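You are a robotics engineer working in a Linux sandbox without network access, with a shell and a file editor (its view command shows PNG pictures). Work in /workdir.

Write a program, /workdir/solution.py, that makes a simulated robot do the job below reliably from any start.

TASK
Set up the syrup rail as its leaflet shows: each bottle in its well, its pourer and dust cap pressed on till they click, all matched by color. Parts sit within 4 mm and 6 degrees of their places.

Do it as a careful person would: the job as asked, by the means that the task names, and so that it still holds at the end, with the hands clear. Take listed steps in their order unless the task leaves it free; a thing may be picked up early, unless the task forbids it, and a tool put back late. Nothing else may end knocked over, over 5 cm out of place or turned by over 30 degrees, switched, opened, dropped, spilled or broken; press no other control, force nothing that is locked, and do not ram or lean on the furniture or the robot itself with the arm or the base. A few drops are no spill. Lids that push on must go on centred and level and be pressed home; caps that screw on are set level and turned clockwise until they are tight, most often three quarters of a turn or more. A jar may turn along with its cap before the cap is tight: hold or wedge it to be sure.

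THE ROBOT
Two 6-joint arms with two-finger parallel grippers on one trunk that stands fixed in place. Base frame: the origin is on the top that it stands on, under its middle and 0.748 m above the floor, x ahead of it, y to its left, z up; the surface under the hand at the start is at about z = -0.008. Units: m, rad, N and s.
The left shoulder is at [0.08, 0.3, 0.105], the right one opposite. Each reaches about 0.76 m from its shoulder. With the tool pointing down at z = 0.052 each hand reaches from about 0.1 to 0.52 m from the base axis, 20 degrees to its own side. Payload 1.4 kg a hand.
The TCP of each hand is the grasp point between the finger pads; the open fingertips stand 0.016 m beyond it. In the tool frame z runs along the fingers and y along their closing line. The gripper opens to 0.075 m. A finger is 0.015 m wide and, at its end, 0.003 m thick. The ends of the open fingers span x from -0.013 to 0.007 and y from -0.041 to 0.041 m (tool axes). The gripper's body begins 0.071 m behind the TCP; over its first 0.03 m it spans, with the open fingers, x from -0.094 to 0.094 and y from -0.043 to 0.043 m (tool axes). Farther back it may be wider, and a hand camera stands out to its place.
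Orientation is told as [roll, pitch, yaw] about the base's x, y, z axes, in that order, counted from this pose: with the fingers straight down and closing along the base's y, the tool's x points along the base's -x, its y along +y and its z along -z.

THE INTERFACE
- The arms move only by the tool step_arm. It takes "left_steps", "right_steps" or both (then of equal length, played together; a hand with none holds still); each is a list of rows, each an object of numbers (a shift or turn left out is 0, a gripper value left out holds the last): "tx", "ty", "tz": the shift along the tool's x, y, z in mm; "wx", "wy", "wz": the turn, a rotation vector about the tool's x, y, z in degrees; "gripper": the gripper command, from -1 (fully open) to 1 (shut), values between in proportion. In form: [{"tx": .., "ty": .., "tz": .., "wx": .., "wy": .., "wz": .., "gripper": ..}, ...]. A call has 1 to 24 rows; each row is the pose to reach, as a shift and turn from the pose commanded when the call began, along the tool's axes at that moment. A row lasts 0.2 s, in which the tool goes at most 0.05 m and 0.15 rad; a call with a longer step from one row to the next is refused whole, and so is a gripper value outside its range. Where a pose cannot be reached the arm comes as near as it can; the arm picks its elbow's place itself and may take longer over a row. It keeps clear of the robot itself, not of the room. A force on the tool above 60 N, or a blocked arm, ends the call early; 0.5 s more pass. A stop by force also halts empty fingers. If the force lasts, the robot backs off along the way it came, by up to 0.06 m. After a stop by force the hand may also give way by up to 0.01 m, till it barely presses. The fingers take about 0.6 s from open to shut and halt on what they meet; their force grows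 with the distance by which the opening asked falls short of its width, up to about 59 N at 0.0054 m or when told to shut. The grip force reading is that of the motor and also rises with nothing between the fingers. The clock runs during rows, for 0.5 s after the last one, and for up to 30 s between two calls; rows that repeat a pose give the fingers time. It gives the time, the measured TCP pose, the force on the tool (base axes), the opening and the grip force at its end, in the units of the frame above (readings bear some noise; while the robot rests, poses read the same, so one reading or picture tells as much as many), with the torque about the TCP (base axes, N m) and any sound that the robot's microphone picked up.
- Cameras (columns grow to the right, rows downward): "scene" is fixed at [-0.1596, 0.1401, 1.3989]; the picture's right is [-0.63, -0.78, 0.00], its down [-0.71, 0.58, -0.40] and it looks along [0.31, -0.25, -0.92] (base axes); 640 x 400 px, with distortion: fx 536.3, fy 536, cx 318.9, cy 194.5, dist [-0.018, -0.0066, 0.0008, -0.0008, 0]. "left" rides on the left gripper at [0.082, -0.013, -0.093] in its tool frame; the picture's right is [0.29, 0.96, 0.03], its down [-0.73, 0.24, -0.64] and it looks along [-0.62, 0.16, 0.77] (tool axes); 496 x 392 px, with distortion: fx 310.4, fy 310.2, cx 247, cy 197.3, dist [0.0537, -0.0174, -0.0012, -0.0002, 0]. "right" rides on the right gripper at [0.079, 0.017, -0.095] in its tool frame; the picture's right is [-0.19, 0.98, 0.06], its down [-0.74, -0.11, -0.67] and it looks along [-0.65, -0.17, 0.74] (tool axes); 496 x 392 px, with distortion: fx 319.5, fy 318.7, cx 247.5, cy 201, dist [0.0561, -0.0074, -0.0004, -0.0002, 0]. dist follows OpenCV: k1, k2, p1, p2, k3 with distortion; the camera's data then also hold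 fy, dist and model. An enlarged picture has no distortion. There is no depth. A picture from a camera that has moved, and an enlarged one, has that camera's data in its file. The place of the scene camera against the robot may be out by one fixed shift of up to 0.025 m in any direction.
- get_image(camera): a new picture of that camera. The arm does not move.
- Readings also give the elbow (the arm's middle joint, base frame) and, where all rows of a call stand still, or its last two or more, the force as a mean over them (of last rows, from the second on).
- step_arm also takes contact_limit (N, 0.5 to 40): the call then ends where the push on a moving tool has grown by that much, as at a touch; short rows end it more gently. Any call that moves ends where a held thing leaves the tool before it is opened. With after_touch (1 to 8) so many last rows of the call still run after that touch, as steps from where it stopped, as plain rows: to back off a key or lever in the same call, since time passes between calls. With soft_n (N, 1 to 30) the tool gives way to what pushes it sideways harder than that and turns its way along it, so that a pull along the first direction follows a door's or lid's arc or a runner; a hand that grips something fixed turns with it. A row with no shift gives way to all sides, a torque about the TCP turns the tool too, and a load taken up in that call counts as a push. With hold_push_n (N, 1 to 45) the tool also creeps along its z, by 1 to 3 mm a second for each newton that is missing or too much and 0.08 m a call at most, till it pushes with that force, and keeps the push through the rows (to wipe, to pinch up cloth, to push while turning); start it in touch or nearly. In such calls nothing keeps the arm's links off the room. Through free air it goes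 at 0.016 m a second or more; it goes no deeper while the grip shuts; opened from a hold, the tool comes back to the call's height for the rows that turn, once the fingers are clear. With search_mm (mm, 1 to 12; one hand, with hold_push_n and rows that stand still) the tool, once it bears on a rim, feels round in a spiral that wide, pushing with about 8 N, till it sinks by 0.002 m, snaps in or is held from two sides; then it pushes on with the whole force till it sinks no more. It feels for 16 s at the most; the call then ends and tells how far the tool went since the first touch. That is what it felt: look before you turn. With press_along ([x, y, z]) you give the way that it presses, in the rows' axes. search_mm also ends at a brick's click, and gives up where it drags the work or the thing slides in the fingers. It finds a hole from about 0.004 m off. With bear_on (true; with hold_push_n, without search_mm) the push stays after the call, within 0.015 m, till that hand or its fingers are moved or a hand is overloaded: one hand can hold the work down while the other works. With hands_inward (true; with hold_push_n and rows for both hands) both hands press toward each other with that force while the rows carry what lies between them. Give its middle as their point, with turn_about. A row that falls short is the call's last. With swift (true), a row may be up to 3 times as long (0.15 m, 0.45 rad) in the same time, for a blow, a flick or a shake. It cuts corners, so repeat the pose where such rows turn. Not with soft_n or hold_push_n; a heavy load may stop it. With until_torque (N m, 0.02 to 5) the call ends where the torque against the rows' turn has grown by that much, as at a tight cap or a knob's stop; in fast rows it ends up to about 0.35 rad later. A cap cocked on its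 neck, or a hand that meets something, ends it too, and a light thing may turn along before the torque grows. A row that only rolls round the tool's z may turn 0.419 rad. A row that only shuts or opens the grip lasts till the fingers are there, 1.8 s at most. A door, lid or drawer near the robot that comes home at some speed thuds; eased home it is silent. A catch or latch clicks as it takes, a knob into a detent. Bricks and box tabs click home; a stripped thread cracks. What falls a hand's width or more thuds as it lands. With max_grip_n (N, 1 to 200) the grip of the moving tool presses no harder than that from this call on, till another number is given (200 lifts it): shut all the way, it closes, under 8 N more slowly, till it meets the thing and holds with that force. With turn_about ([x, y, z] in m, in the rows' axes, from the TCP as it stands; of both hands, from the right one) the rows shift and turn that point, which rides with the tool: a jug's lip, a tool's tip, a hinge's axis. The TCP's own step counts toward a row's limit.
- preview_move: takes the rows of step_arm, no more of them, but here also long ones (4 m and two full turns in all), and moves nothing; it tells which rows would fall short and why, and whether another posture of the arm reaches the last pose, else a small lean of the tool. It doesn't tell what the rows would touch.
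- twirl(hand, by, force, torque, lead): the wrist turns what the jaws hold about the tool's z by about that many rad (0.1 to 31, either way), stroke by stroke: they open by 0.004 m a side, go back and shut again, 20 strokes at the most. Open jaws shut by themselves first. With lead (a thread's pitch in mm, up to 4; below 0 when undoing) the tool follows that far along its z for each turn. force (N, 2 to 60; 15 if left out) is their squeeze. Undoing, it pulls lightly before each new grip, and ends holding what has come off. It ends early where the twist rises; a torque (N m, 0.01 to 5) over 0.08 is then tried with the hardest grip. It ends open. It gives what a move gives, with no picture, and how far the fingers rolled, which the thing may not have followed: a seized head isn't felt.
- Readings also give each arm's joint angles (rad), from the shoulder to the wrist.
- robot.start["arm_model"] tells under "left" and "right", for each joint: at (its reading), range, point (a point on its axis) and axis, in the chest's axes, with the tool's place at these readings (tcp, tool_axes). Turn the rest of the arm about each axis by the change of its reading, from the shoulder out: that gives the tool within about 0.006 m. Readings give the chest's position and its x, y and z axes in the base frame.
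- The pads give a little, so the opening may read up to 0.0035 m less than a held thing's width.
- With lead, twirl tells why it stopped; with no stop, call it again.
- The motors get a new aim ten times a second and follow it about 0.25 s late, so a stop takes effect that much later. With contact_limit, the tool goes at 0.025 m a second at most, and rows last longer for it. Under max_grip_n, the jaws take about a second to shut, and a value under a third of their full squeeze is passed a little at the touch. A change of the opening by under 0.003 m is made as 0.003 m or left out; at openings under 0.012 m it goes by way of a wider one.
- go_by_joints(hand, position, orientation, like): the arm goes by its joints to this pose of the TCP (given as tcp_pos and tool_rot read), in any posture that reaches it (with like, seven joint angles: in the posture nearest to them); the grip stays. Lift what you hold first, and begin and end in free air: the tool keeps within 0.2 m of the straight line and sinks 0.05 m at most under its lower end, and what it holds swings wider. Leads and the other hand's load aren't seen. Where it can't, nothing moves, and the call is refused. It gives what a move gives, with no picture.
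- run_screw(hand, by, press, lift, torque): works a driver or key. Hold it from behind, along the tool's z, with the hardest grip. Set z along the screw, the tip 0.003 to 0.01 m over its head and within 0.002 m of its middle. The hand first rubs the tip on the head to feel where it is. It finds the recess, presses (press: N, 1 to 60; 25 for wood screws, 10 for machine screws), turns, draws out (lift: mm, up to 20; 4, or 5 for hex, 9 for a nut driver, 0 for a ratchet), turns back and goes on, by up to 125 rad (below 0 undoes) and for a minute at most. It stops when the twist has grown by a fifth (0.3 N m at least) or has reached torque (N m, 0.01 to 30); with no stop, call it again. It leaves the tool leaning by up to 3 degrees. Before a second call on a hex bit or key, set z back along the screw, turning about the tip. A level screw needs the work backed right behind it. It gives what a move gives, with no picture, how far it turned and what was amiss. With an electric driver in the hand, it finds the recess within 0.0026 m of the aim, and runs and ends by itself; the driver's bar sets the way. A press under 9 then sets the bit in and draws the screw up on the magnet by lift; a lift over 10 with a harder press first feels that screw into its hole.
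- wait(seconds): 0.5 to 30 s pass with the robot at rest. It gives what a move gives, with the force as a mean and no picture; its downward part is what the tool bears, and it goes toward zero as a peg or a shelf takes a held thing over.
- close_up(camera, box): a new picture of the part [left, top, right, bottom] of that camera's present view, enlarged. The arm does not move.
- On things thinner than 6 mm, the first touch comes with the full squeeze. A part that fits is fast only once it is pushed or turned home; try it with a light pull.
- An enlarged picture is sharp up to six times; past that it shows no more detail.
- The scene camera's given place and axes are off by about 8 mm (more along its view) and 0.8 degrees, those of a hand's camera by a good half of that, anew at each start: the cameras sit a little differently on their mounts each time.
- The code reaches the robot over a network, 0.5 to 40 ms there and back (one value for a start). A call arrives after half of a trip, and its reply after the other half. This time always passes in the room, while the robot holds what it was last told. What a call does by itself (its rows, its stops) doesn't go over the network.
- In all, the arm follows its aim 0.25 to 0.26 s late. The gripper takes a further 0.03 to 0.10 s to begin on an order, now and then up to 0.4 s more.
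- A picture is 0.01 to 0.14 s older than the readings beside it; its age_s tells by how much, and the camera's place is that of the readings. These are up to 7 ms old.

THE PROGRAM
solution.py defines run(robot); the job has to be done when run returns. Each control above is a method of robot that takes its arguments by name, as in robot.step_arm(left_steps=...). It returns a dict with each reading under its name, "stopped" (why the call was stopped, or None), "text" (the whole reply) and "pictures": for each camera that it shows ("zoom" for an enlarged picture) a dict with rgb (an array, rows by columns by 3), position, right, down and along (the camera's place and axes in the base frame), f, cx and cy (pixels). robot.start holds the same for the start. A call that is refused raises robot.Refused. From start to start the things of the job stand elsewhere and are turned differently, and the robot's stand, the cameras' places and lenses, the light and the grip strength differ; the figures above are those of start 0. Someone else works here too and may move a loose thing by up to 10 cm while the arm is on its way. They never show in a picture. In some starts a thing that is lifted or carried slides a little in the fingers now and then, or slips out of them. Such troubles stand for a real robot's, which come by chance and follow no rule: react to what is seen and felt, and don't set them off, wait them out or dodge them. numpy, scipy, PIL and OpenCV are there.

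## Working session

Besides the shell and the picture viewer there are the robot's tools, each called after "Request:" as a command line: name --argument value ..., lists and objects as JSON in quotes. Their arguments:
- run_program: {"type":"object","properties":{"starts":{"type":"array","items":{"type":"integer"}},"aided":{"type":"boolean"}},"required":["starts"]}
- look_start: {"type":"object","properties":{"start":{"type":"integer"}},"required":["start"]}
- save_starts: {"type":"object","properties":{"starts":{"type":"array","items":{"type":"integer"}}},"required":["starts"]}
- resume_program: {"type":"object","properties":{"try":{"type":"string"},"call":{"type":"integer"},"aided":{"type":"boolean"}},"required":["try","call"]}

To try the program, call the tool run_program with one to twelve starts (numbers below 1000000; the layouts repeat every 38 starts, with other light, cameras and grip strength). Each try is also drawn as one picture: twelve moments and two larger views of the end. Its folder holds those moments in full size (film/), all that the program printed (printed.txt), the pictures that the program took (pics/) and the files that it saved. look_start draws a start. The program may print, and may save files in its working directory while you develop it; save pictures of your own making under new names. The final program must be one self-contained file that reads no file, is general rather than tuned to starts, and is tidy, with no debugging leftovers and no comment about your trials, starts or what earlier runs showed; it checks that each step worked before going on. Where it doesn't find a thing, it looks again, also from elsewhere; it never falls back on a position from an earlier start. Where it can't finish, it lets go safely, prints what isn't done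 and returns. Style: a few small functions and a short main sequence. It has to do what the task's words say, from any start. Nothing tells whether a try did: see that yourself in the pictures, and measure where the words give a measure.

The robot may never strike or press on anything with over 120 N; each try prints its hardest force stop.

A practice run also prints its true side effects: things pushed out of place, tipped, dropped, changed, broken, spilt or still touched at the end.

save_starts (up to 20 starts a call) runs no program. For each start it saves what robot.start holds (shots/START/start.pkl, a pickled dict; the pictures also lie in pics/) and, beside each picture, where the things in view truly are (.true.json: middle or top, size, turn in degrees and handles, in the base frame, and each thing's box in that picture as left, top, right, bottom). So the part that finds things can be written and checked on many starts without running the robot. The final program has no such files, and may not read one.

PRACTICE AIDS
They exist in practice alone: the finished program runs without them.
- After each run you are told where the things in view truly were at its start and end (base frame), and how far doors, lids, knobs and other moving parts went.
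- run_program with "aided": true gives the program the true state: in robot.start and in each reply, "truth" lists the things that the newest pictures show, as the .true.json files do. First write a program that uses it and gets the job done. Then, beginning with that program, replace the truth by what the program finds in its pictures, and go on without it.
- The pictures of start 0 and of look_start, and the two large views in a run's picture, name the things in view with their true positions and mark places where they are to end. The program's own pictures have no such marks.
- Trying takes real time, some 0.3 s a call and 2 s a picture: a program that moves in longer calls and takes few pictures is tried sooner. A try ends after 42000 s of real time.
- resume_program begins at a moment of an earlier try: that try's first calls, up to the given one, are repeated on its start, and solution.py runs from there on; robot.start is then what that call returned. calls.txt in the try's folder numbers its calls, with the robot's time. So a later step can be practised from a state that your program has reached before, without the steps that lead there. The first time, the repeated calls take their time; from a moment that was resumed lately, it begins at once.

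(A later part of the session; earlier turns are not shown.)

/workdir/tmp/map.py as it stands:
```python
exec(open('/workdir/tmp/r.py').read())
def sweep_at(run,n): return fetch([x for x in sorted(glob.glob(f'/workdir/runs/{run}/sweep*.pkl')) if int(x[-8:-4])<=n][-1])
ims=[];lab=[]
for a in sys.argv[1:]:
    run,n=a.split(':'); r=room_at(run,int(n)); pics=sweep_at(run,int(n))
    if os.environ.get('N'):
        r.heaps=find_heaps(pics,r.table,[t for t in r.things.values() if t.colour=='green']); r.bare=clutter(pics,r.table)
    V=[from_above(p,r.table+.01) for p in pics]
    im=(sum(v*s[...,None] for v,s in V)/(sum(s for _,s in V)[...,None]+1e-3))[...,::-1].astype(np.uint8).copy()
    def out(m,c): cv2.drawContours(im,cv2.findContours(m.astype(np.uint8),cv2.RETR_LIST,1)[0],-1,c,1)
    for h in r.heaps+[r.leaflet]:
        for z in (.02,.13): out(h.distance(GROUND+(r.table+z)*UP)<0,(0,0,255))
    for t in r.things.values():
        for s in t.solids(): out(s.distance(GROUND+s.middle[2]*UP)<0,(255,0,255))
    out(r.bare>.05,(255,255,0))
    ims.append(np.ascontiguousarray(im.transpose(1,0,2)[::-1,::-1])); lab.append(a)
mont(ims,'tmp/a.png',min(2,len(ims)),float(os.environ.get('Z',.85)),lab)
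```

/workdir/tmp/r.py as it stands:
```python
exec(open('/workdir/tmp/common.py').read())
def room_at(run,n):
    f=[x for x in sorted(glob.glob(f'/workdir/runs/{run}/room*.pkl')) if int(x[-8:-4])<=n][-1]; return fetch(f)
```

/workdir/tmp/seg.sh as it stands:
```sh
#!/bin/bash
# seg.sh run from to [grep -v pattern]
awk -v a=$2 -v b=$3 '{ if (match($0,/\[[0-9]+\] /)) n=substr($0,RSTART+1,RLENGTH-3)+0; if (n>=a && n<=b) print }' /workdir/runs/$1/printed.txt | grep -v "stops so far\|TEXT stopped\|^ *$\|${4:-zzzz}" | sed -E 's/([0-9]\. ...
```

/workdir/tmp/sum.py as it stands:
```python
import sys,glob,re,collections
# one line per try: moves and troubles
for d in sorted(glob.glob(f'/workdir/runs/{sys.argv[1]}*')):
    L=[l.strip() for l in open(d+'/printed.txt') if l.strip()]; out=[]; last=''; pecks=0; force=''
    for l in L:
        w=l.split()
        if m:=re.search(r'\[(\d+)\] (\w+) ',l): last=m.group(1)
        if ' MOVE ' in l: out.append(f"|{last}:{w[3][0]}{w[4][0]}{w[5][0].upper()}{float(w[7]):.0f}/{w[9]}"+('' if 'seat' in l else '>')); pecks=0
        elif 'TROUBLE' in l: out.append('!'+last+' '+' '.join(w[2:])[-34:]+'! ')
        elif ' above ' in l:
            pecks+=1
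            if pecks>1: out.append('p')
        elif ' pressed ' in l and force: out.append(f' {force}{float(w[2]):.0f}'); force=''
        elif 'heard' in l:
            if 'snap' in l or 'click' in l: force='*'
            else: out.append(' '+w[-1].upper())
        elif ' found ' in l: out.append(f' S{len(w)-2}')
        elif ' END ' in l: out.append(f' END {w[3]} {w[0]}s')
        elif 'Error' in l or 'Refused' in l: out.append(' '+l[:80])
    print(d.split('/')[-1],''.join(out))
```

View /workdir/tmp/a.png

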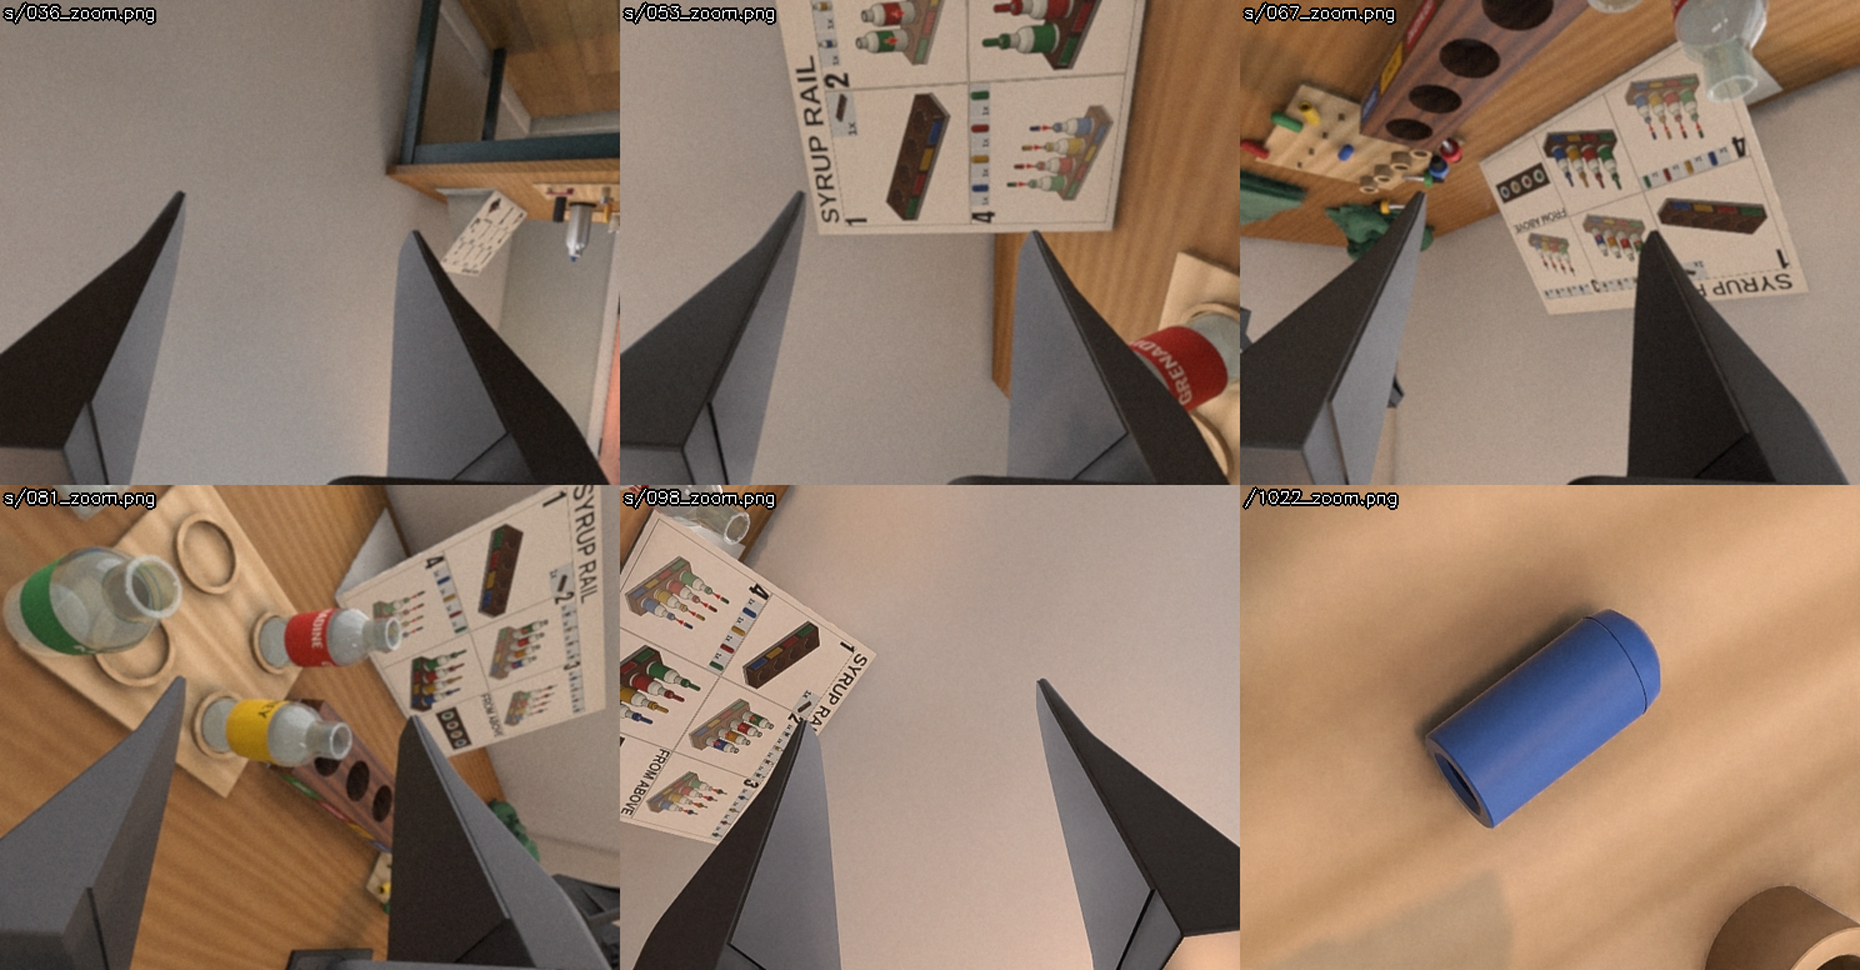

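View /workdir/runs/031_start34/film.png

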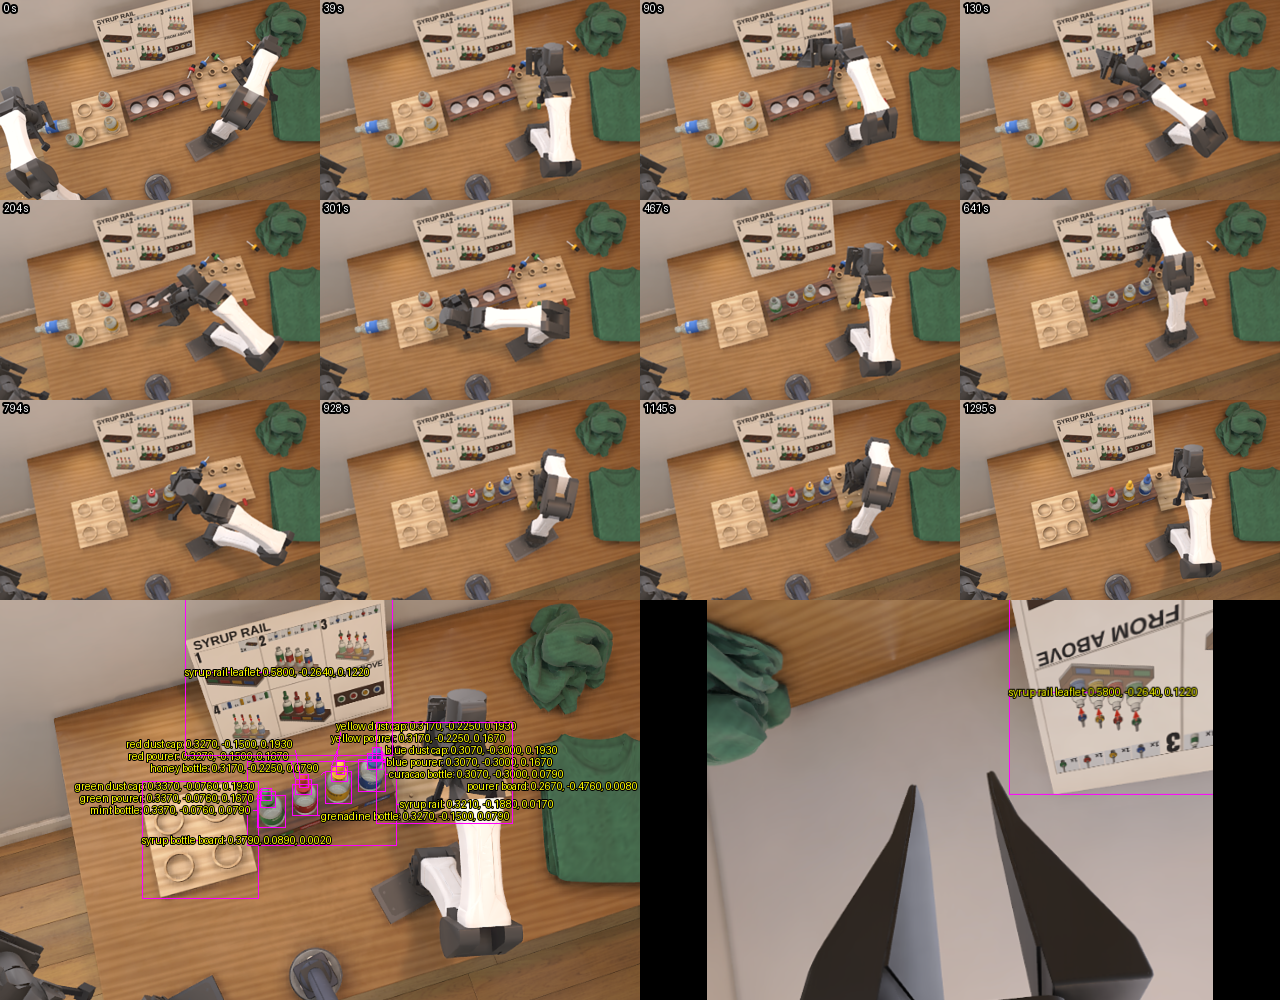

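Request:
run_program --starts '[38,40,41,42,45,49,51,57,58,68]' --aided true

```text
start 38: the program ran to its end; ended at 1457 s after 1102 calls; force stops 0; side effects: none; picture: runs/033_start38/film.png
truly, at the start (base frame, m): syrup rail middle [0.296, -0.191, 0.014], turned -106.0 degrees; mint bottle middle [0.376, 0.011, 0.064], turned 25.0 degrees; grenadine bottle middle [0.226, 0.117, 0.057], turned 3.0 degrees; honey bottle middle [0.284, 0.036, 0.064], turned 117.0 degrees; curacao bottle middle [0.446, 0.165, 0.057], turned 38.0 degrees; green pourer middle [0.22, -0.538, 0.016], turned 145.0 degrees; green dust cap middle [0.19, -0.486, 0.007], turned -152.0 degrees; red pourer middle [0.249, -0.427, 0.013], turned 165.0 degrees; red dust cap middle [0.119, -0.601, 0.007], turned -57.0 degrees; yellow pourer middle [0.308, -0.634, 0.006], turned -102.0 degrees; yellow dust cap middle [0.148, -0.378, 0.003], turned 94.0 degrees; blue pourer middle [0.311, -0.498, 0.013], turned 137.0 degrees; blue dust cap middle [0.171, -0.542, 0.007], turned 59.0 degrees; syrup rail leaflet middle [0.511, -0.196, 0.116], turned -105.0 degrees; syrup bottle board middle [0.343, 0.07, 0.0], turned -105.0 degrees; pourer board middle [0.205, -0.519, 0.006], turned -102.0 degrees
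truly, at the end (base frame, m): syrup rail middle [0.296, -0.191, 0.014], turned -106.0 degrees; mint bottle middle [0.323, -0.095, 0.068], turned 22.0 degrees; grenadine bottle middle [0.306, -0.159, 0.068], turned 88.0 degrees; honey bottle middle [0.287, -0.223, 0.068], turned 179.0 degrees; curacao bottle middle [0.269, -0.289, 0.068], turned 48.0 degrees; green pourer middle [0.323, -0.095, 0.146], turned -180.0 degrees; green dust cap middle [0.323, -0.095, 0.169], turned -155.0 degrees; red pourer middle [0.306, -0.159, 0.146], turned -165.0 degrees; yellow pourer middle [0.287, -0.223, 0.146], turned -161.0 degrees; yellow dust cap middle [0.287, -0.223, 0.169], turned 163.0 degrees; blue pourer middle [0.269, -0.289, 0.146], turned 132.0 degrees; blue dust cap middle [0.269, -0.289, 0.169], turned 139.0 degrees; pourer board middle [0.205, -0.519, 0.006], turned -102.0 degrees; syrup rail leaflet middle [0.513, -0.193, 0.116], turned -105.0 degrees; syrup bottle board middle [0.342, 0.068, 0.0], turned -105.0 degrees

start 40: the program ran to its end; ended at 1601 s after 1214 calls; force stops 0; side effects: none; picture: runs/033_start40/film.png
truly, at the start (base frame, m): syrup rail middle [0.301, 0.08, 0.022], turned -68.0 degrees; mint bottle middle [0.374, 0.303, 0.067], turned -156.0 degrees; grenadine bottle middle [0.177, 0.413, 0.075], turned 61.0 degrees; honey bottle middle [0.323, 0.399, 0.075], turned 127.0 degrees; curacao bottle middle [0.195, 0.338, 0.075], turned 78.0 degrees; green pourer middle [0.343, -0.294, 0.021], turned 2.0 degrees; green dust cap middle [0.272, -0.206, 0.014], turned 159.0 degrees; red pourer middle [0.384, -0.2, 0.041], turned -131.0 degrees; red dust cap middle [0.258, -0.396, 0.01], turned -37.0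 degrees; yellow pourer middle [0.464, -0.299, 0.017], turned -17.0 degrees; yellow dust cap middle [0.296, -0.154, 0.014], turned -162.0 degrees; blue pourer middle [0.365, -0.165, 0.042], turned 52.0 degrees; blue dust cap middle [0.245, -0.267, 0.014], turned -79.0 degrees; pourer board middle [0.324, -0.257, 0.013], turned -84.0 degrees; syrup bottle board middle [0.259, 0.369, 0.007], turned -110.0 degrees; syrup rail leaflet middle [0.565, 0.109, 0.13], turned -85.0 degrees
truly, at the end (base frame, m): syrup rail middle [0.301, 0.08, 0.022], turned -68.0 degrees; mint bottle middle [0.262, 0.178, 0.079], turned 154.0 degrees; grenadine bottle middle [0.289, 0.114, 0.079], turned -52.0 degrees; honey bottle middle [0.315, 0.049, 0.079], turned 89.0 degrees; curacao bottle middle [0.342, -0.016, 0.079], turned -28.0 degrees; green pourer middle [0.262, 0.178, 0.161], turned -141.0 degrees; green dust cap middle [0.262, 0.178, 0.185], turned -126.0 degrees; red pourer middle [0.289, 0.114, 0.161], turned -115.0 degrees; red dust cap middle [0.289, 0.114, 0.185], turned 168.0 degrees; yellow pourer middle [0.315, 0.049, 0.161], turned 76.0 degrees; yellow dust cap middle [0.315, 0.049, 0.185], turned -135.0 degrees; blue pourer middle [0.342, -0.016, 0.161], turned 157.0 degrees; blue dust cap middle [0.342, -0.016, 0.185], turned -176.0 degrees; syrup bottle board middle [0.259, 0.369, 0.007], turned -110.0 degrees; folded green t-shirt middle [0.177, -0.624, 0.027]; pourer board middle [0.324, -0.256, 0.013], turned -85.0 degrees

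start 41: the program ran to its end; ended at 1495 s after 1174 calls; force stops 0; side effects: none; picture: runs/033_start41/film.png
truly, at the start (base frame, m): syrup rail middle [0.363, -0.033, 0.019], turned -79.0 degrees; mint bottle middle [0.378, 0.187, 0.069], turned 130.0 degrees; grenadine bottle middle [0.378, 0.412, 0.019], turned -14.0 degrees; honey bottle middle [0.285, 0.204, 0.069], turned -95.0 degrees; curacao bottle middle [0.465, 0.231, 0.061], turned -19.0 degrees; green pourer middle [0.38, -0.391, 0.038], turned 159.0 degrees; green dust cap middle [0.299, -0.329, 0.012], turned 135.0 degrees; red pourer middle [0.39, -0.257, 0.018], turned -70.0 degrees; red dust cap middle [0.243, -0.483, 0.008], turned -130.0 degrees; yellow pourer middle [0.37, -0.486, 0.014], turned -55.0 degrees; yellow dust cap middle [0.246, -0.228, 0.005], turned -90.0 degrees; blue pourer middle [0.406, -0.32, 0.018], turned 40.0 degrees; blue dust cap middle [0.261, -0.442, 0.012], turned 158.0 degrees; syrup bottle board middle [0.34, 0.242, 0.005], turned -100.0 degrees; pourer board middle [0.329, -0.373, 0.011], turned -79.0 degrees; syrup rail leaflet middle [0.58, -0.137, 0.127], turned -88.0 degrees
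truly, at the end (base frame, m): syrup rail middle [0.363, -0.033, 0.019], turned -79.0 degrees; mint bottle middle [0.344, 0.062, 0.072], turned 120.0 degrees; grenadine bottle middle [0.357, 0.0, 0.072], turned -79.0 degrees; honey bottle middle [0.37, -0.066, 0.072], turned -62.0 degrees; curacao bottle middle [0.382, -0.13, 0.072], turned 6.0 degrees; green pourer middle [0.344, 0.062, 0.149], turned 150.0 degrees; green dust cap middle [0.344, 0.062, 0.172], turned -171.0 degrees; red pourer middle [0.357, 0.0, 0.149], turned -136.0 degrees; red dust cap middle [0.357, 0.0, 0.172], turned -112.0 degrees; yellow pourer middle [0.37, -0.066, 0.149], turned -100.0 degrees; yellow dust cap middle [0.37, -0.066, 0.172], turned 152.0 degrees; blue pourer middle [0.382, -0.13, 0.149], turned -99.0 degrees; blue dust cap middle [0.382, -0.13, 0.172], turned -134.0 degrees; pourer board middle [0.33, -0.375, 0.011], turned -79.0 degrees; syrup bottle board middle [0.338, 0.239, 0.005], turned -99.0 degrees; folded green t-shirt middle [0.141, -0.707, 0.026]

start 42: the program ran to its end; ended at 1856 s after 1368 calls; force stops 0; side effects: none; picture: runs/033_start42/film.png
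truly, at the start (base frame, m): syrup rail middle [0.34, -0.112, 0.022], turned -95.0 degrees; mint bottle middle [0.277, 0.164, 0.077], turned 3.0 degrees; grenadine bottle middle [0.411, 0.228, 0.077], turned 138.0 degrees; honey bottle middle [0.376, 0.129, 0.077], turned 1.0 degrees; curacao bottle middle [0.312, 0.263, 0.077], turned 28.0 degrees; green pourer middle [0.413, -0.484, 0.021], turned -107.0 degrees; green dust cap middle [0.246, -0.368, 0.014], turned -35.0 degrees; red pourer middle [0.41, -0.352, 0.021], turned -154.0 degrees; yellow pourer middle [0.397, -0.668, 0.016], turned 82.0 degrees; yellow dust cap middle [0.307, -0.324, 0.014], turned -126.0 degrees; blue pourer middle [0.348, -0.429, 0.021], turned -11.0 degrees; blue dust cap middle [0.192, -0.418, 0.005], turned 160.0 degrees; syrup bottle board middle [0.344, 0.196, 0.006], turned -109.0 degrees; pourer board middle [0.317, -0.443, 0.013], turned -100.0 degrees; syrup rail leaflet middle [0.583, -0.118, 0.13], turned -91.0 degrees
truly, at the end (base frame, m): syrup rail middle [0.34, -0.112, 0.022], turned -95.0 degrees; mint bottle middle [0.35, -0.003, 0.082], turned -61.0 degrees; grenadine bottle middle [0.344, -0.075, 0.082], turned 174.0 degrees; honey bottle middle [0.337, -0.149, 0.082], turned 34.0 degrees; curacao bottle middle [0.332, -0.222, 0.082], turned 15.0 degrees; green pourer middle [0.35, -0.003, 0.168], turned -150.0 degrees; green dust cap middle [0.35, -0.003, 0.193], turned -151.0 degrees; red pourer middle [0.344, -0.075, 0.168], turned 173.0 degrees; red dust cap middle [0.344, -0.075, 0.193], turned 155.0 degrees; yellow pourer middle [0.337, -0.149, 0.168], turned 169.0 degrees; yellow dust cap middle [0.337, -0.149, 0.193], turned 167.0 degrees; blue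 pourer middle [0.332, -0.222, 0.168], turned 173.0 degrees; blue dust cap middle [0.332, -0.222, 0.193], turned 86.0 degrees; pourer board middle [0.317, -0.443, 0.013], turned -100.0 degrees; syrup bottle board middle [0.343, 0.195, 0.006], turned -109.0 degrees; folded green t-shirt middle [0.103, -0.74, 0.026]

start 45: the program ran to its end; ended at 1437 s after 1095 calls; force stops 0; side effects: none; picture: runs/033_start45/film.png
truly, at the start (base frame, m): syrup rail middle [0.302, -0.06, 0.018], turned 20.0 degrees; mint bottle middle [0.448, 0.122, 0.071], turned -93.0 degrees; grenadine bottle middle [0.348, 0.294, 0.071], turned -166.0 degrees; honey bottle middle [0.198, 0.134, 0.018], turned -88.0 degrees; curacao bottle middle [0.604, 0.187, 0.018], turned 76.0 degrees; green pourer middle [0.303, -0.475, 0.037], turned 6.0 degrees; green dust cap middle [0.175, -0.395, 0.003], turned 166.0 degrees; red pourer middle [0.482, -0.446, 0.01], turned 145.0 degrees; red dust cap middle [0.166, -0.439, 0.003], turned 152.0 degrees; yellow pourer middle [0.236, -0.53, 0.018], turned 107.0 degrees; yellow dust cap middle [0.217, -0.275, 0.003], turned -46.0 degrees; blue pourer middle [0.35, -0.411, 0.038], turned -169.0 degrees; blue dust cap middle [0.211, -0.411, 0.02], turned 141.0 degrees; syrup bottle board middle [0.409, 0.181, 0.003], turned -102.0 degrees; pourer board middle [0.292, -0.419, 0.009], turned -112.0 degrees; folded green t-shirt middle [0.021, -0.7, 0.024]
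truly, at the end (base frame, m): syrup rail middle [0.302, -0.06, 0.018], turned 20.0 degrees; mint bottle middle [0.203, -0.096, 0.075], turned 124.0 degrees; grenadine bottle middle [0.269, -0.074, 0.075], turned 55.0 degrees; honey bottle middle [0.335, -0.048, 0.075], turned -113.0 degrees; curacao bottle middle [0.402, -0.023, 0.075], turned -50.0 degrees; green pourer middle [0.203, -0.096, 0.158], turned -10.0 degrees; green dust cap middle [0.203, -0.096, 0.182], turned 116.0 degrees; red pourer middle [0.269, -0.074, 0.158], turned -124.0 degrees; red dust cap middle [0.269, -0.074, 0.182], turned -118.0 degrees; yellow pourer middle [0.335, -0.048, 0.158], turned -91.0 degrees; yellow dust cap middle [0.335, -0.048, 0.182], turned -75.0 degrees; blue pourer middle [0.402, -0.023, 0.158], turned -64.0 degrees; blue dust cap middle [0.402, -0.023, 0.182], turned -170.0 degrees; pourer board middle [0.291, -0.42, 0.01], turned -112.0 degrees; syrup bottle board middle [0.409, 0.181, 0.003], turned -102.0 degrees

start 49: the program ran to its end; ended at 1978 s after 1482 calls; force stops 0; side effects: none; picture: runs/033_start49/film.png
truly, at the start (base frame, m): syrup rail middle [0.299, -0.208, 0.02], turned -65.0 degrees; mint bottle middle [0.407, 0.02, 0.075], turned -178.0 degrees; grenadine bottle middle [0.277, 0.174, 0.075], turned 136.0 degrees; honey bottle middle [0.26, 0.09, 0.075], turned -108.0 degrees; curacao bottle middle [0.464, 0.167, 0.075], turned -174.0 degrees; green pourer middle [0.346, -0.542, 0.019], turned -125.0 degrees; green dust cap middle [0.231, -0.464, 0.012], turned 108.0 degrees; red pourer middle [0.373, -0.443, 0.019], turned -147.0 degrees; red dust cap middle [0.194, -0.571, 0.012], turned -133.0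 degrees; yellow pourer middle [0.351, -0.656, 0.019], turned -84.0 degrees; yellow dust cap middle [0.231, -0.428, 0.012], turned 38.0 degrees; blue pourer middle [0.287, -0.486, 0.019], turned -106.0 degrees; blue dust cap middle [0.197, -0.529, 0.012], turned 123.0 degrees; pourer board middle [0.283, -0.523, 0.011], turned -102.0 degrees; syrup bottle board middle [0.358, 0.074, 0.005], turned -93.0 degrees; folded green t-shirt middle [0.063, -0.807, 0.006]
truly, at the end (base frame, m): syrup rail middle [0.299, -0.208, 0.02], turned -65.0 degrees; mint bottle middle [0.254, -0.11, 0.079], turned 174.0 degrees; grenadine bottle middle [0.283, -0.175, 0.079], turned 147.0 degrees; honey bottle middle [0.313, -0.24, 0.079], turned -36.0 degrees; curacao bottle middle [0.345, -0.305, 0.079], turned -155.0 degrees; green pourer middle [0.254, -0.11, 0.163], turned 72.0 degrees; green dust cap middle [0.254, -0.11, 0.188], turned -91.0 degrees; red pourer middle [0.283, -0.175, 0.163], turned -133.0 degrees; red dust cap middle [0.283, -0.175, 0.188], turned 162.0 degrees; yellow pourer middle [0.313, -0.24, 0.163], turned 175.0 degrees; yellow dust cap middle [0.313, -0.24, 0.188], turned 64.0 degrees; blue pourer middle [0.345, -0.305, 0.163], turned -124.0 degrees; blue dust cap middle [0.345, -0.305, 0.188], turned -148.0 degrees; pourer board middle [0.283, -0.523, 0.011], turned -102.0 degrees; syrup rail leaflet middle [0.562, -0.204, 0.126], turned -96.0 degrees; syrup bottle board middle [0.358, 0.074, 0.005], turned -93.0 degrees

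start 51: the program ran to its end; ended at 1783 s after 1325 calls; force stops 0; side effects: none; picture: runs/033_start51/film.png
truly, at the start (base frame, m): syrup rail middle [0.365, -0.002, 0.017], turned -179.0 degrees; mint bottle middle [0.421, 0.207, 0.068], turned 5.0 degrees; grenadine bottle middle [0.203, 0.375, 0.016], turned -145.0 degrees; honey bottle middle [0.33, 0.174, 0.068], turned 177.0 degrees; curacao bottle middle [0.388, 0.298, 0.068], turned -104.0 degrees; green pourer middle [0.462, -0.347, 0.016], turned -147.0 degrees; green dust cap middle [0.41, -0.315, 0.01], turned -26.0 degrees; red pourer middle [0.523, -0.241, 0.016], turned -104.0 degrees; red dust cap middle [0.381, -0.463, 0.002], turned -6.0 degrees; yellow pourer middle [0.535, -0.426, 0.036], turned 130.0 degrees; yellow dust cap middle [0.374, -0.313, 0.01], turned 33.0 degrees; blue pourer middle [0.692, -0.357, 0.009], turned 130.0 degrees; blue dust cap middle [0.439, -0.414, 0.01], turned 3.0 degrees; syrup bottle board middle [0.359, 0.236, 0.003], turned -70.0 degrees; pourer board middle [0.464, -0.361, 0.009], turned -72.0 degrees; syrup rail leaflet middle [0.617, 0.039, 0.123], turned -80.0 degrees
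truly, at the end (base frame, m): syrup rail middle [0.365, -0.002, 0.017], turned -179.0 degrees; mint bottle middle [0.467, -0.001, 0.072], turned 23.0 degrees; grenadine bottle middle [0.399, 0.0, 0.072], turned 105.0 degrees; honey bottle middle [0.331, -0.001, 0.072], turned -169.0 degrees; curacao bottle middle [0.264, -0.002, 0.072], turned -87.0 degrees; green pourer middle [0.467, -0.001, 0.152], turned -106.0 degrees; green dust cap middle [0.467, -0.001, 0.174], turned -155.0 degrees; red pourer middle [0.399, 0.0, 0.152], turned -92.0 degrees; red dust cap middle [0.399, 0.0, 0.174], turned -92.0 degrees; yellow pourer middle [0.331, -0.001, 0.152], turned 145.0 degrees; yellow dust cap middle [0.331, -0.001, 0.174], turned -150.0 degrees; blue pourer middle [0.264, -0.002, 0.152], turned 126.0 degrees; blue dust cap middle [0.264, -0.002, 0.174], turned -147.0 degrees; syrup bottle board middle [0.359, 0.236, 0.003], turned -70.0 degrees; pourer board middle [0.464, -0.36, 0.009], turned -72.0 degrees; folded green t-shirt middle [0.314, -0.692, 0.023]

start 57: the program ran to its end; ended at 1613 s after 1214 calls; force stops 0; side effects: none; picture: runs/033_start57/film.png
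truly, at the start (base frame, m): syrup rail middle [0.319, 0.16, 0.016], turned -80.0 degrees; mint bottle middle [0.208, 0.376, 0.069], turned -104.0 degrees; grenadine bottle middle [0.151, 0.618, 0.017], turned -164.0 degrees; honey bottle middle [0.334, 0.477, 0.069], turned -20.0 degrees; curacao bottle middle [0.306, 0.399, 0.069], turned -179.0 degrees; green pourer middle [0.451, -0.178, 0.015], turned 33.0 degrees; green dust cap middle [0.227, -0.177, 0.0], turned -143.0 degrees; red pourer middle [0.421, -0.07, 0.015], turned -134.0 degrees; red dust cap middle [0.245, -0.242, 0.004], turned 180.0 degrees; yellow pourer middle [0.378, -0.337, 0.01], turned 29.0 degrees; yellow dust cap middle [0.329, -0.118, 0.008], turned -164.0 degrees; blue pourer middle [0.388, -0.114, 0.035], turned 100.0 degrees; blue dust cap middle [0.28, -0.176, 0.008], turned 166.0 degrees; pourer board middle [0.353, -0.165, 0.007], turned -88.0 degrees; syrup rail leaflet middle [0.544, 0.167, 0.118], turned -75.0 degrees; syrup bottle board middle [0.245, 0.437, 0.001], turned -77.0 degrees
truly, at the end (base frame, m): syrup rail middle [0.319, 0.16, 0.016], turned -80.0 degrees; mint bottle middle [0.3, 0.266, 0.073], turned -110.0 degrees; grenadine bottle middle [0.313, 0.196, 0.073], turned 167.0 degrees; honey bottle middle [0.325, 0.126, 0.073], turned -122.0 degrees; curacao bottle middle [0.337, 0.055, 0.073], turned 117.0 degrees; green pourer middle [0.3, 0.266, 0.157], turned -133.0 degrees; green dust cap middle [0.3, 0.266, 0.181], turned 74.0 degrees; red pourer middle [0.313, 0.196, 0.157], turned -104.0 degrees; red dust cap middle [0.313, 0.196, 0.181], turned -156.0 degrees; yellow pourer middle [0.325, 0.126, 0.157], turned 71.0 degrees; yellow dust cap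 middle [0.325, 0.126, 0.181], turned -143.0 degrees; blue pourer middle [0.337, 0.055, 0.157], turned -15.0 degrees; blue dust cap middle [0.337, 0.055, 0.181], turned -176.0 degrees; syrup bottle board middle [0.245, 0.437, 0.001], turned -77.0 degrees; folded green t-shirt middle [0.232, -0.568, 0.021]; folded green t-shirt middle [0.234, -0.56, 0.002]

start 58: the program ran to its end; ended at 1652 s after 1220 calls; force stops 0; side effects: none; picture: runs/033_start58/film.png
truly, at the start (base frame, m): syrup rail middle [0.308, -0.145, 0.014], turned 99.0 degrees; mint bottle middle [0.35, 0.148, 0.07], turned -124.0 degrees; grenadine bottle middle [0.276, 0.19, 0.07], turned 130.0 degrees; honey bottle middle [0.117, 0.088, 0.014], turned 90.0 degrees; curacao bottle middle [0.403, 0.249, 0.07], turned 34.0 degrees; green pourer middle [0.423, -0.489, 0.013], turned -124.0 degrees; green dust cap middle [0.27, -0.424, 0.006], turned -83.0 degrees; red pourer middle [0.42, -0.386, 0.035], turned -117.0 degrees; red dust cap middle [0.239, -0.519, 0.006], turned -79.0 degrees; yellow pourer middle [0.389, -0.602, 0.014], turned 112.0 degrees; yellow dust cap middle [0.284, -0.336, 0.006], turned -56.0 degrees; blue pourer middle [0.453, -0.392, 0.013], turned -134.0 degrees; blue dust cap middle [0.298, -0.47, 0.006], turned 126.0 degrees; syrup bottle board middle [0.333, 0.141, -0.001], turned -86.0 degrees; pourer board middle [0.352, -0.468, 0.005], turned -100.0 degrees; folded green t-shirt middle [0.182, -0.775, 0.019]
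truly, at the end (base frame, m): syrup rail middle [0.308, -0.145, 0.014], turned 99.0 degrees; mint bottle middle [0.326, -0.254, 0.074], turned 90.0 degrees; grenadine bottle middle [0.314, -0.182, 0.074], turned 71.0 degrees; honey bottle middle [0.303, -0.11, 0.074], turned -94.0 degrees; curacao bottle middle [0.291, -0.035, 0.074], turned -76.0 degrees; green pourer middle [0.326, -0.254, 0.161], turned -129.0 degrees; green dust cap middle [0.326, -0.254, 0.187], turned 179.0 degrees; red pourer middle [0.314, -0.182, 0.161], turned -135.0 degrees; red dust cap middle [0.314, -0.182, 0.187], turned 136.0 degrees; yellow pourer middle [0.303, -0.11, 0.161], turned 163.0 degrees; yellow dust cap middle [0.303, -0.11, 0.187], turned -169.0 degrees; blue pourer middle [0.291, -0.035, 0.161], turned 90.0 degrees; blue dust cap middle [0.291, -0.035, 0.187], turned -153.0 degrees; pourer board middle [0.352, -0.468, 0.005], turned -100.0 degrees; syrup bottle board middle [0.333, 0.141, -0.001], turned -86.0 degrees; folded green t-shirt middle [0.182, -0.775, 0.019]

start 68: the program ran to its end; ended at 3185 s after 2259 calls; force stops 0; side effects: sy pourer honey on the floor; picture: runs/033_start68/film.png
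truly, at the start (base frame, m): syrup rail middle [0.338, -0.1, 0.016], turned -92.0 degrees; mint bottle middle [0.461, 0.058, 0.063], turned -97.0 degrees; grenadine bottle middle [0.503, 0.215, 0.072], turned 53.0 degrees; honey bottle middle [0.183, 0.185, 0.015], turned 84.0 degrees; curacao bottle middle [0.349, 0.25, 0.072], turned 14.0 degrees; green pourer middle [0.312, -0.407, 0.015], turned 64.0 degrees; green dust cap middle [0.217, -0.34, 0.008], turned 75.0 degrees; red pourer middle [0.376, -0.306, 0.015], turned -120.0 degrees; red dust cap middle [0.187, -0.468, 0.008], turned -138.0 degrees; yellow pourer middle [0.362, -0.53, 0.007], turned 9.0 degrees; yellow dust cap middle [0.191, -0.291, 0.008], turned -91.0 degrees; blue pourer middle [0.395, -0.412, 0.007], turned 52.0 degrees; blue dust cap middle [0.197, -0.432, 0.008], turned -38.0 degrees; syrup bottle board middle [0.4, 0.195, 0.0], turned -92.0 degrees; pourer board middle [0.276, -0.402, 0.007], turned -101.0 degrees; syrup rail leaflet middle [0.59, -0.149, 0.119], turned -98.0 degrees
truly, at the end (base frame, m): syrup rail middle [0.338, -0.1, 0.016], turned -92.0 degrees; mint bottle middle [0.343, 0.01, 0.076], turned -76.0 degrees; grenadine bottle middle [0.341, -0.063, 0.076], turned 53.0 degrees; honey bottle middle [0.337, -0.138, 0.076], turned -49.0 degrees; curacao bottle middle [0.336, -0.213, 0.076], turned 27.0 degrees; green pourer middle [0.343, 0.01, 0.163], turned -136.0 degrees; green dust cap middle [0.343, 0.01, 0.188], turned -94.0 degrees; red pourer middle [0.341, -0.063, 0.163], turned -175.0 degrees; red dust cap middle [0.341, -0.063, 0.188], turned -111.0 degrees; yellow dust cap middle [0.121, -0.207, 0.0], turned 123.0 degrees; blue pourer middle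 [0.336, -0.213, 0.163], turned -128.0 degrees; blue dust cap middle [0.336, -0.213, 0.188], turned -177.0 degrees; pourer board middle [0.275, -0.401, 0.007], turned -102.0 degrees; syrup bottle board middle [0.399, 0.193, 0.0], turned -91.0 degrees; folded green t-shirt middle [0.022, -0.693, 0.02]; folded green t-shirt middle [0.029, -0.688, 0.001]
```

```bash
cd /workdir; cp -r src src_033; python tmp/sum.py 033; grep "Not fin" runs/033*/printed.txt
```

```text
033_start38  S12|189:gbR0/35|252:rbR0/35|309:ybR0/35|368:bbR0/45|430:gpR4/70 *9|489:rpR5/120>|530:rpR2/70 *9|593:ypR4/-90>|631:ypR2/65 *9|691:bpR3/55 *12|755:gcR3/70 *13|827:rcR4/60 *17|898:ycR9/-105>|939:ycR3/65 *9|1008:bcR5/-90>|1048:bcL2/60 *9 END 12 1457s
033_start40  S12|188:gbL0/45|248:rbL1/15|307:ybL1/15|365:bbL1/15|424:gpR3/-90>!436 r does not sit well in the fingers! |463:rpR1/40 *33|529:ypR1/60|584:ypL1/20 *41|626:bpR1/40|686:bpL2/20 *37|728:gpR3/85|786:gpL1/20 *45|831:gcR3/75|894:gcL1/25 *29|934:rcR5/-110>|971:rcR2/65 *17|1045:ycR5/90 *18|1114:bcR5/-85>|1154:bcR2/60 *17 END 12 1601s
033_start41  S12|186:gbL0/35|246:rbL3/65|304:ybR0/35|364:bbR1/65|423:gpR1/40 *13|485:rpR4/-90>|523:rpR1/60 *13|583:ypR2/65 *13|642:bpR3/90>|677:bpR0/55 *9|735:gcR3/60|799:gcL1/20 *37|841:rcR1/60|904:rcL2/20 *33|945:ycR5/-90>|981:ycR2/70|1043:ycR2/20 *29|1082:bcR3/60|1146:bcR1/20 *37 END 12 1495s
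033_start42  S12|191:gbL0/50!205 e does not sit well in the fingers! |231:rbL0/50|289:ybR0/50|351:bbR0/50|410:gbL0/50|468:gpR2/95>|506:gpR1/65|563:gpL2/20 *45|610:rpR3/-85>|646:rpR1/70|701:rpR2/20 *37|743:ypR4/-75>|784:ypR1/65|842:ypR2/20 *33|882:bpR5/-80>|919:bpR0/60|974:bpR2/20 *33|1014:gcR3/75 *17|1087:rcR10/-90>|1132:rcR2/65 *9|1206:ycR5/-90>|1244:ycR2/70 *9|1312:bcR4/70 *12 END 12 1856s
033_start45  S12|189:gbL0/35|249:rbL0/35|305:ybL1/-50|364:bbL9/110>|408:bbL1/55|465:gpR1/40 *33|533:rpR2/70 *21|600:ypR5/70 *21|663:bpR1/40 *21|731:gcR9/70p|807:gcR1/25 *33|850:rcR8/80|920:rcR1/25 *33|964:ycR7/70 *17|1035:bcR0/40 *30 END 12 1437s
033_start49  S12|207:gbL0/50p|286:rbR1/30|344:ybR0/50|403:bbR0/50|463:gpR3/95>|501:gpL0/55|555:gpR1/20 *41|597:rpR4/-80>|638:rpR1/60|691:rpR1/25 *37|735:ypR3/100>|777:ypL1/65p|846:ypR1/20 *41|890:bpR3/80|944:bpR1/20 *41|986:gcR6/45|1059:gcR2/20 *41|1100:rcR5/90>|1143:rcL2/55|1210:rcR2/20 *37|1254:ycR7/-90>|1291:ycL2/70|1356:ycR2/20 *37|1396:bcR4/70|1454:bcR2/20 *37 END 12 1978s
033_start51  S12|195:gbL0/35|252:rbL1/60|307:ybL0/35|364:bbL0/35|425:gpR2/80|483:gpL6/25 *41|527:rpR3/100>|563:rpR1/60|617:rpL2/20 *41|661:ypR1/40|724:ypL1/20 *41|766:bpR9/120>|806:bpR0/40 *37|875:gcR5/70|938:gcL7/30 *143|982:rcR8/70|1048:rcL4/25 *42|1092:ycR4/75|1153:ycL1/20 *45|1196:bcR6/-90>|1231:bcR2/60|1296:bcL1/20 *45 END 12 1783s
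033_start57  S12|202:gbL1/20|256:rbL3/80>|291:rbL1/55|348:ybL1/15|406:bbL1/15|465:gpR1/70|520:gpL1/20 *45|563:rpR4/-115>|599:rpR1/65|656:rpL1/20 *41|699:ypR1/65|756:ypL1/20 *37|798:bpR1/45|857:bpL1/20 *41|900:gcR2/60 *17|977:rcR6/-105>|1017:rcR2/60 *13|1086:ycR4/85 *13|1157:bcR4/70 *9 END 12 1613s
033_start58  S12|205:gbR0/50|264:rbR0/50|323:ybR2/-105>|361:ybR0/50|421:bbL0/50|478:gpR4/95>|516:gpR2/70 *9|578:rpR1/40 *9|657:ypR4/-80>|699:ypL1/75 *9|763:bpR3/-80>|806:bpL1/70 *9|870:gcR4/65|931:gcR1/20 *37|974:rcR4/50 *29|1051:ycR6/-110>|1088:ycR2/55 *21|1162:bcR6/80 *24 END 12 1652s
033_start68  S12|189:gbL0/55|252:rbR1/65|318:ybL3/-55|378:bbR0/55|439:gpR4/-85>|475:gpR1/75 *20|537:rpR3/90>|576:rpL0/55 *17|642:ypR3/-85>|677:ypR2/75!685 ellow pourer is not under the hand! |702:bpR2/70|755:bpR1/20 *29 THUD!790  yellow pourer is not where it was!  S5!873  yellow pourer is not where it was!  S4 S4 S4!873 the yellow pourer was not found!  S4 S4 S4!873 the yellow pourer was not found!  S4 S4 S4!873 the yellow pourer was not found!  S4 S4 S4!873 the yellow pourer was not found!  S4 S4 S4!873 the yellow pourer was not found! |1954:gcR4/-90>|1991:gcR2/60|2056:gcL4/25 *37|2099:rcR3/75|2160:rcR4/25 *33|2201:bcR4/75 *25 END 10 3185s
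runs/033_start68/printed.txt:Not finished: the yellow pourer is not home.
runs/033_start68/printed.txt:Not finished: the yellow cap is not home.
```

```bash
cd /workdir && bash tmp/seg.sh 033_start68 636 705 | cut -c1-130;  bash tmp/seg.sh 033_start68 760 880 pressed | cut -c1-130 | head -20; grep -c shift runs/033*/printed.txt; Z=1.1 python tmp/map.py 033_start68:677 033_start68:702
```

```text
 874 [638] inspect yellow pourer 0.50 moved [ 1.3 0.1 -2.2] 3.4° err [19.2 3. -6.9]
 874 [642] MOVE yellow pourer right cost 3.2 tilt -85 (0.0, 0.0) lying -> [ 0.2 -0.0 -0. ]
 889 [648] hover yellow pourer 0.52 moved [-1.4 0.3 -0.1] 0.6° err [17.8 3.3 -7. ]
 892 [650] hover yellow pourer 0.53 moved [ 0.1 -0.4 0.8] 0.1° err [17.8 2.9 -6.2]
 894 at grip [-0.4 -0.6 -0.12 ]
 895 width 17.8 18.0 60.1
 898 [654] held yellow pourer 0.52 moved [-0.3 0.6 -0.2] 0.1° err [18.5 3.6 -6.3]
 923 set down -0.0 2.86
 936 [673] inspect yellow pourer 0.42 moved [-18.4 16.4 -0.8] 0.9° err [11.8 -0.3 -4.8]
 936 [677] MOVE yellow pourer right cost 1.8 tilt 75 (0.05, 0.0) lying -> seat
 947 [684] hover yellow pourer 0.03 moved [ 0.5 -1.7 0.9] 0.8° err [ 27.3 -15. -3.9]
 947 [685] shift yellow pourer 0.49 moved [-14.2 12.1 1.7] 0.4° err [13.7 -2.2 -3.1]
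 947 TROUBLE the yellow pourer is not under the hand
 977 [698] inspect blue pourer 0.41 moved [-3.8 2.6 3.7] 2.4° err [16.1 4.7 -8.6]
 977 [702] MOVE blue pourer right cost 2.5 tilt 70 (0.05, 0.0) lying -> seat
 1052 [764] hover blue pourer 0.47 moved [ 0.4 -1.5 2.8] 0.2° err [15. 2.1 -7.3]
 1055 [766] hover blue pourer 0.41 moved [ 0.1 -0.5 0.3] 0.2° err [15.2 1.6 -7. ]
 1057 at grip [-0.6 0.7 0.0]
 1058 width 28.5 29.7 60.3
 1070 TEXT heard: snap
 1075 after T [ 0. 0. -0.5] tilt 0
 1090 TEXT heard: thud, thud
 1091 [790] inspect yellow pourer 0.00 moved [ 0.8 0.2 -4.3] 7.7° err [ 48. -146.6 710.9]
 1091 TROUBLE the yellow pourer is not where it was
 1185 rail 0.2 (array([ 0.3, -0.0, -0.0]), np.float64(1.01358357191881))
 1185 found gc0.13 rc0.28 yc0.11 yp0.01 bc0.29
 1208 [873] inspect yellow pourer 0.02 moved [-74.5 21.2 -1.9] 90.7° err [554.1 280. 740.8]
 1208 TROUBLE the yellow pourer is not where it was
 1306 rail 0.1 (array([ 0.35 , -0.0, -0.0]), np.float64(1.06533179930276))
 1306 found gc0.12 rc0.25 yc0.12 bc0.30
 1402 rail 0.1 (array([ 0.35 , -0.0, -0.0]), np.float64(1.08637456677582))
 1402 found gc0.24 rc0.26 yc0.24 bc0.28
 1498 rail 0.19 (array([ 0.35 , -0.0, -0.0]), np.float64(1.03514304685742))
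 1498 found gc0.25 rc0.31 yc0.23 bc0.35
 1498 TROUBLE the yellow pourer was not found
runs/033_start38/printed.txt:0
runs/033_start40/printed.txt:0
runs/033_start41/printed.txt:0
runs/033_start42/printed.txt:0
runs/033_start45/printed.txt:0
runs/033_start49/printed.txt:0
runs/033_start51/printed.txt:0
runs/033_start57/printed.txt:0
runs/033_start58/printed.txt:0
runs/033_start68/printed.txt:1
```

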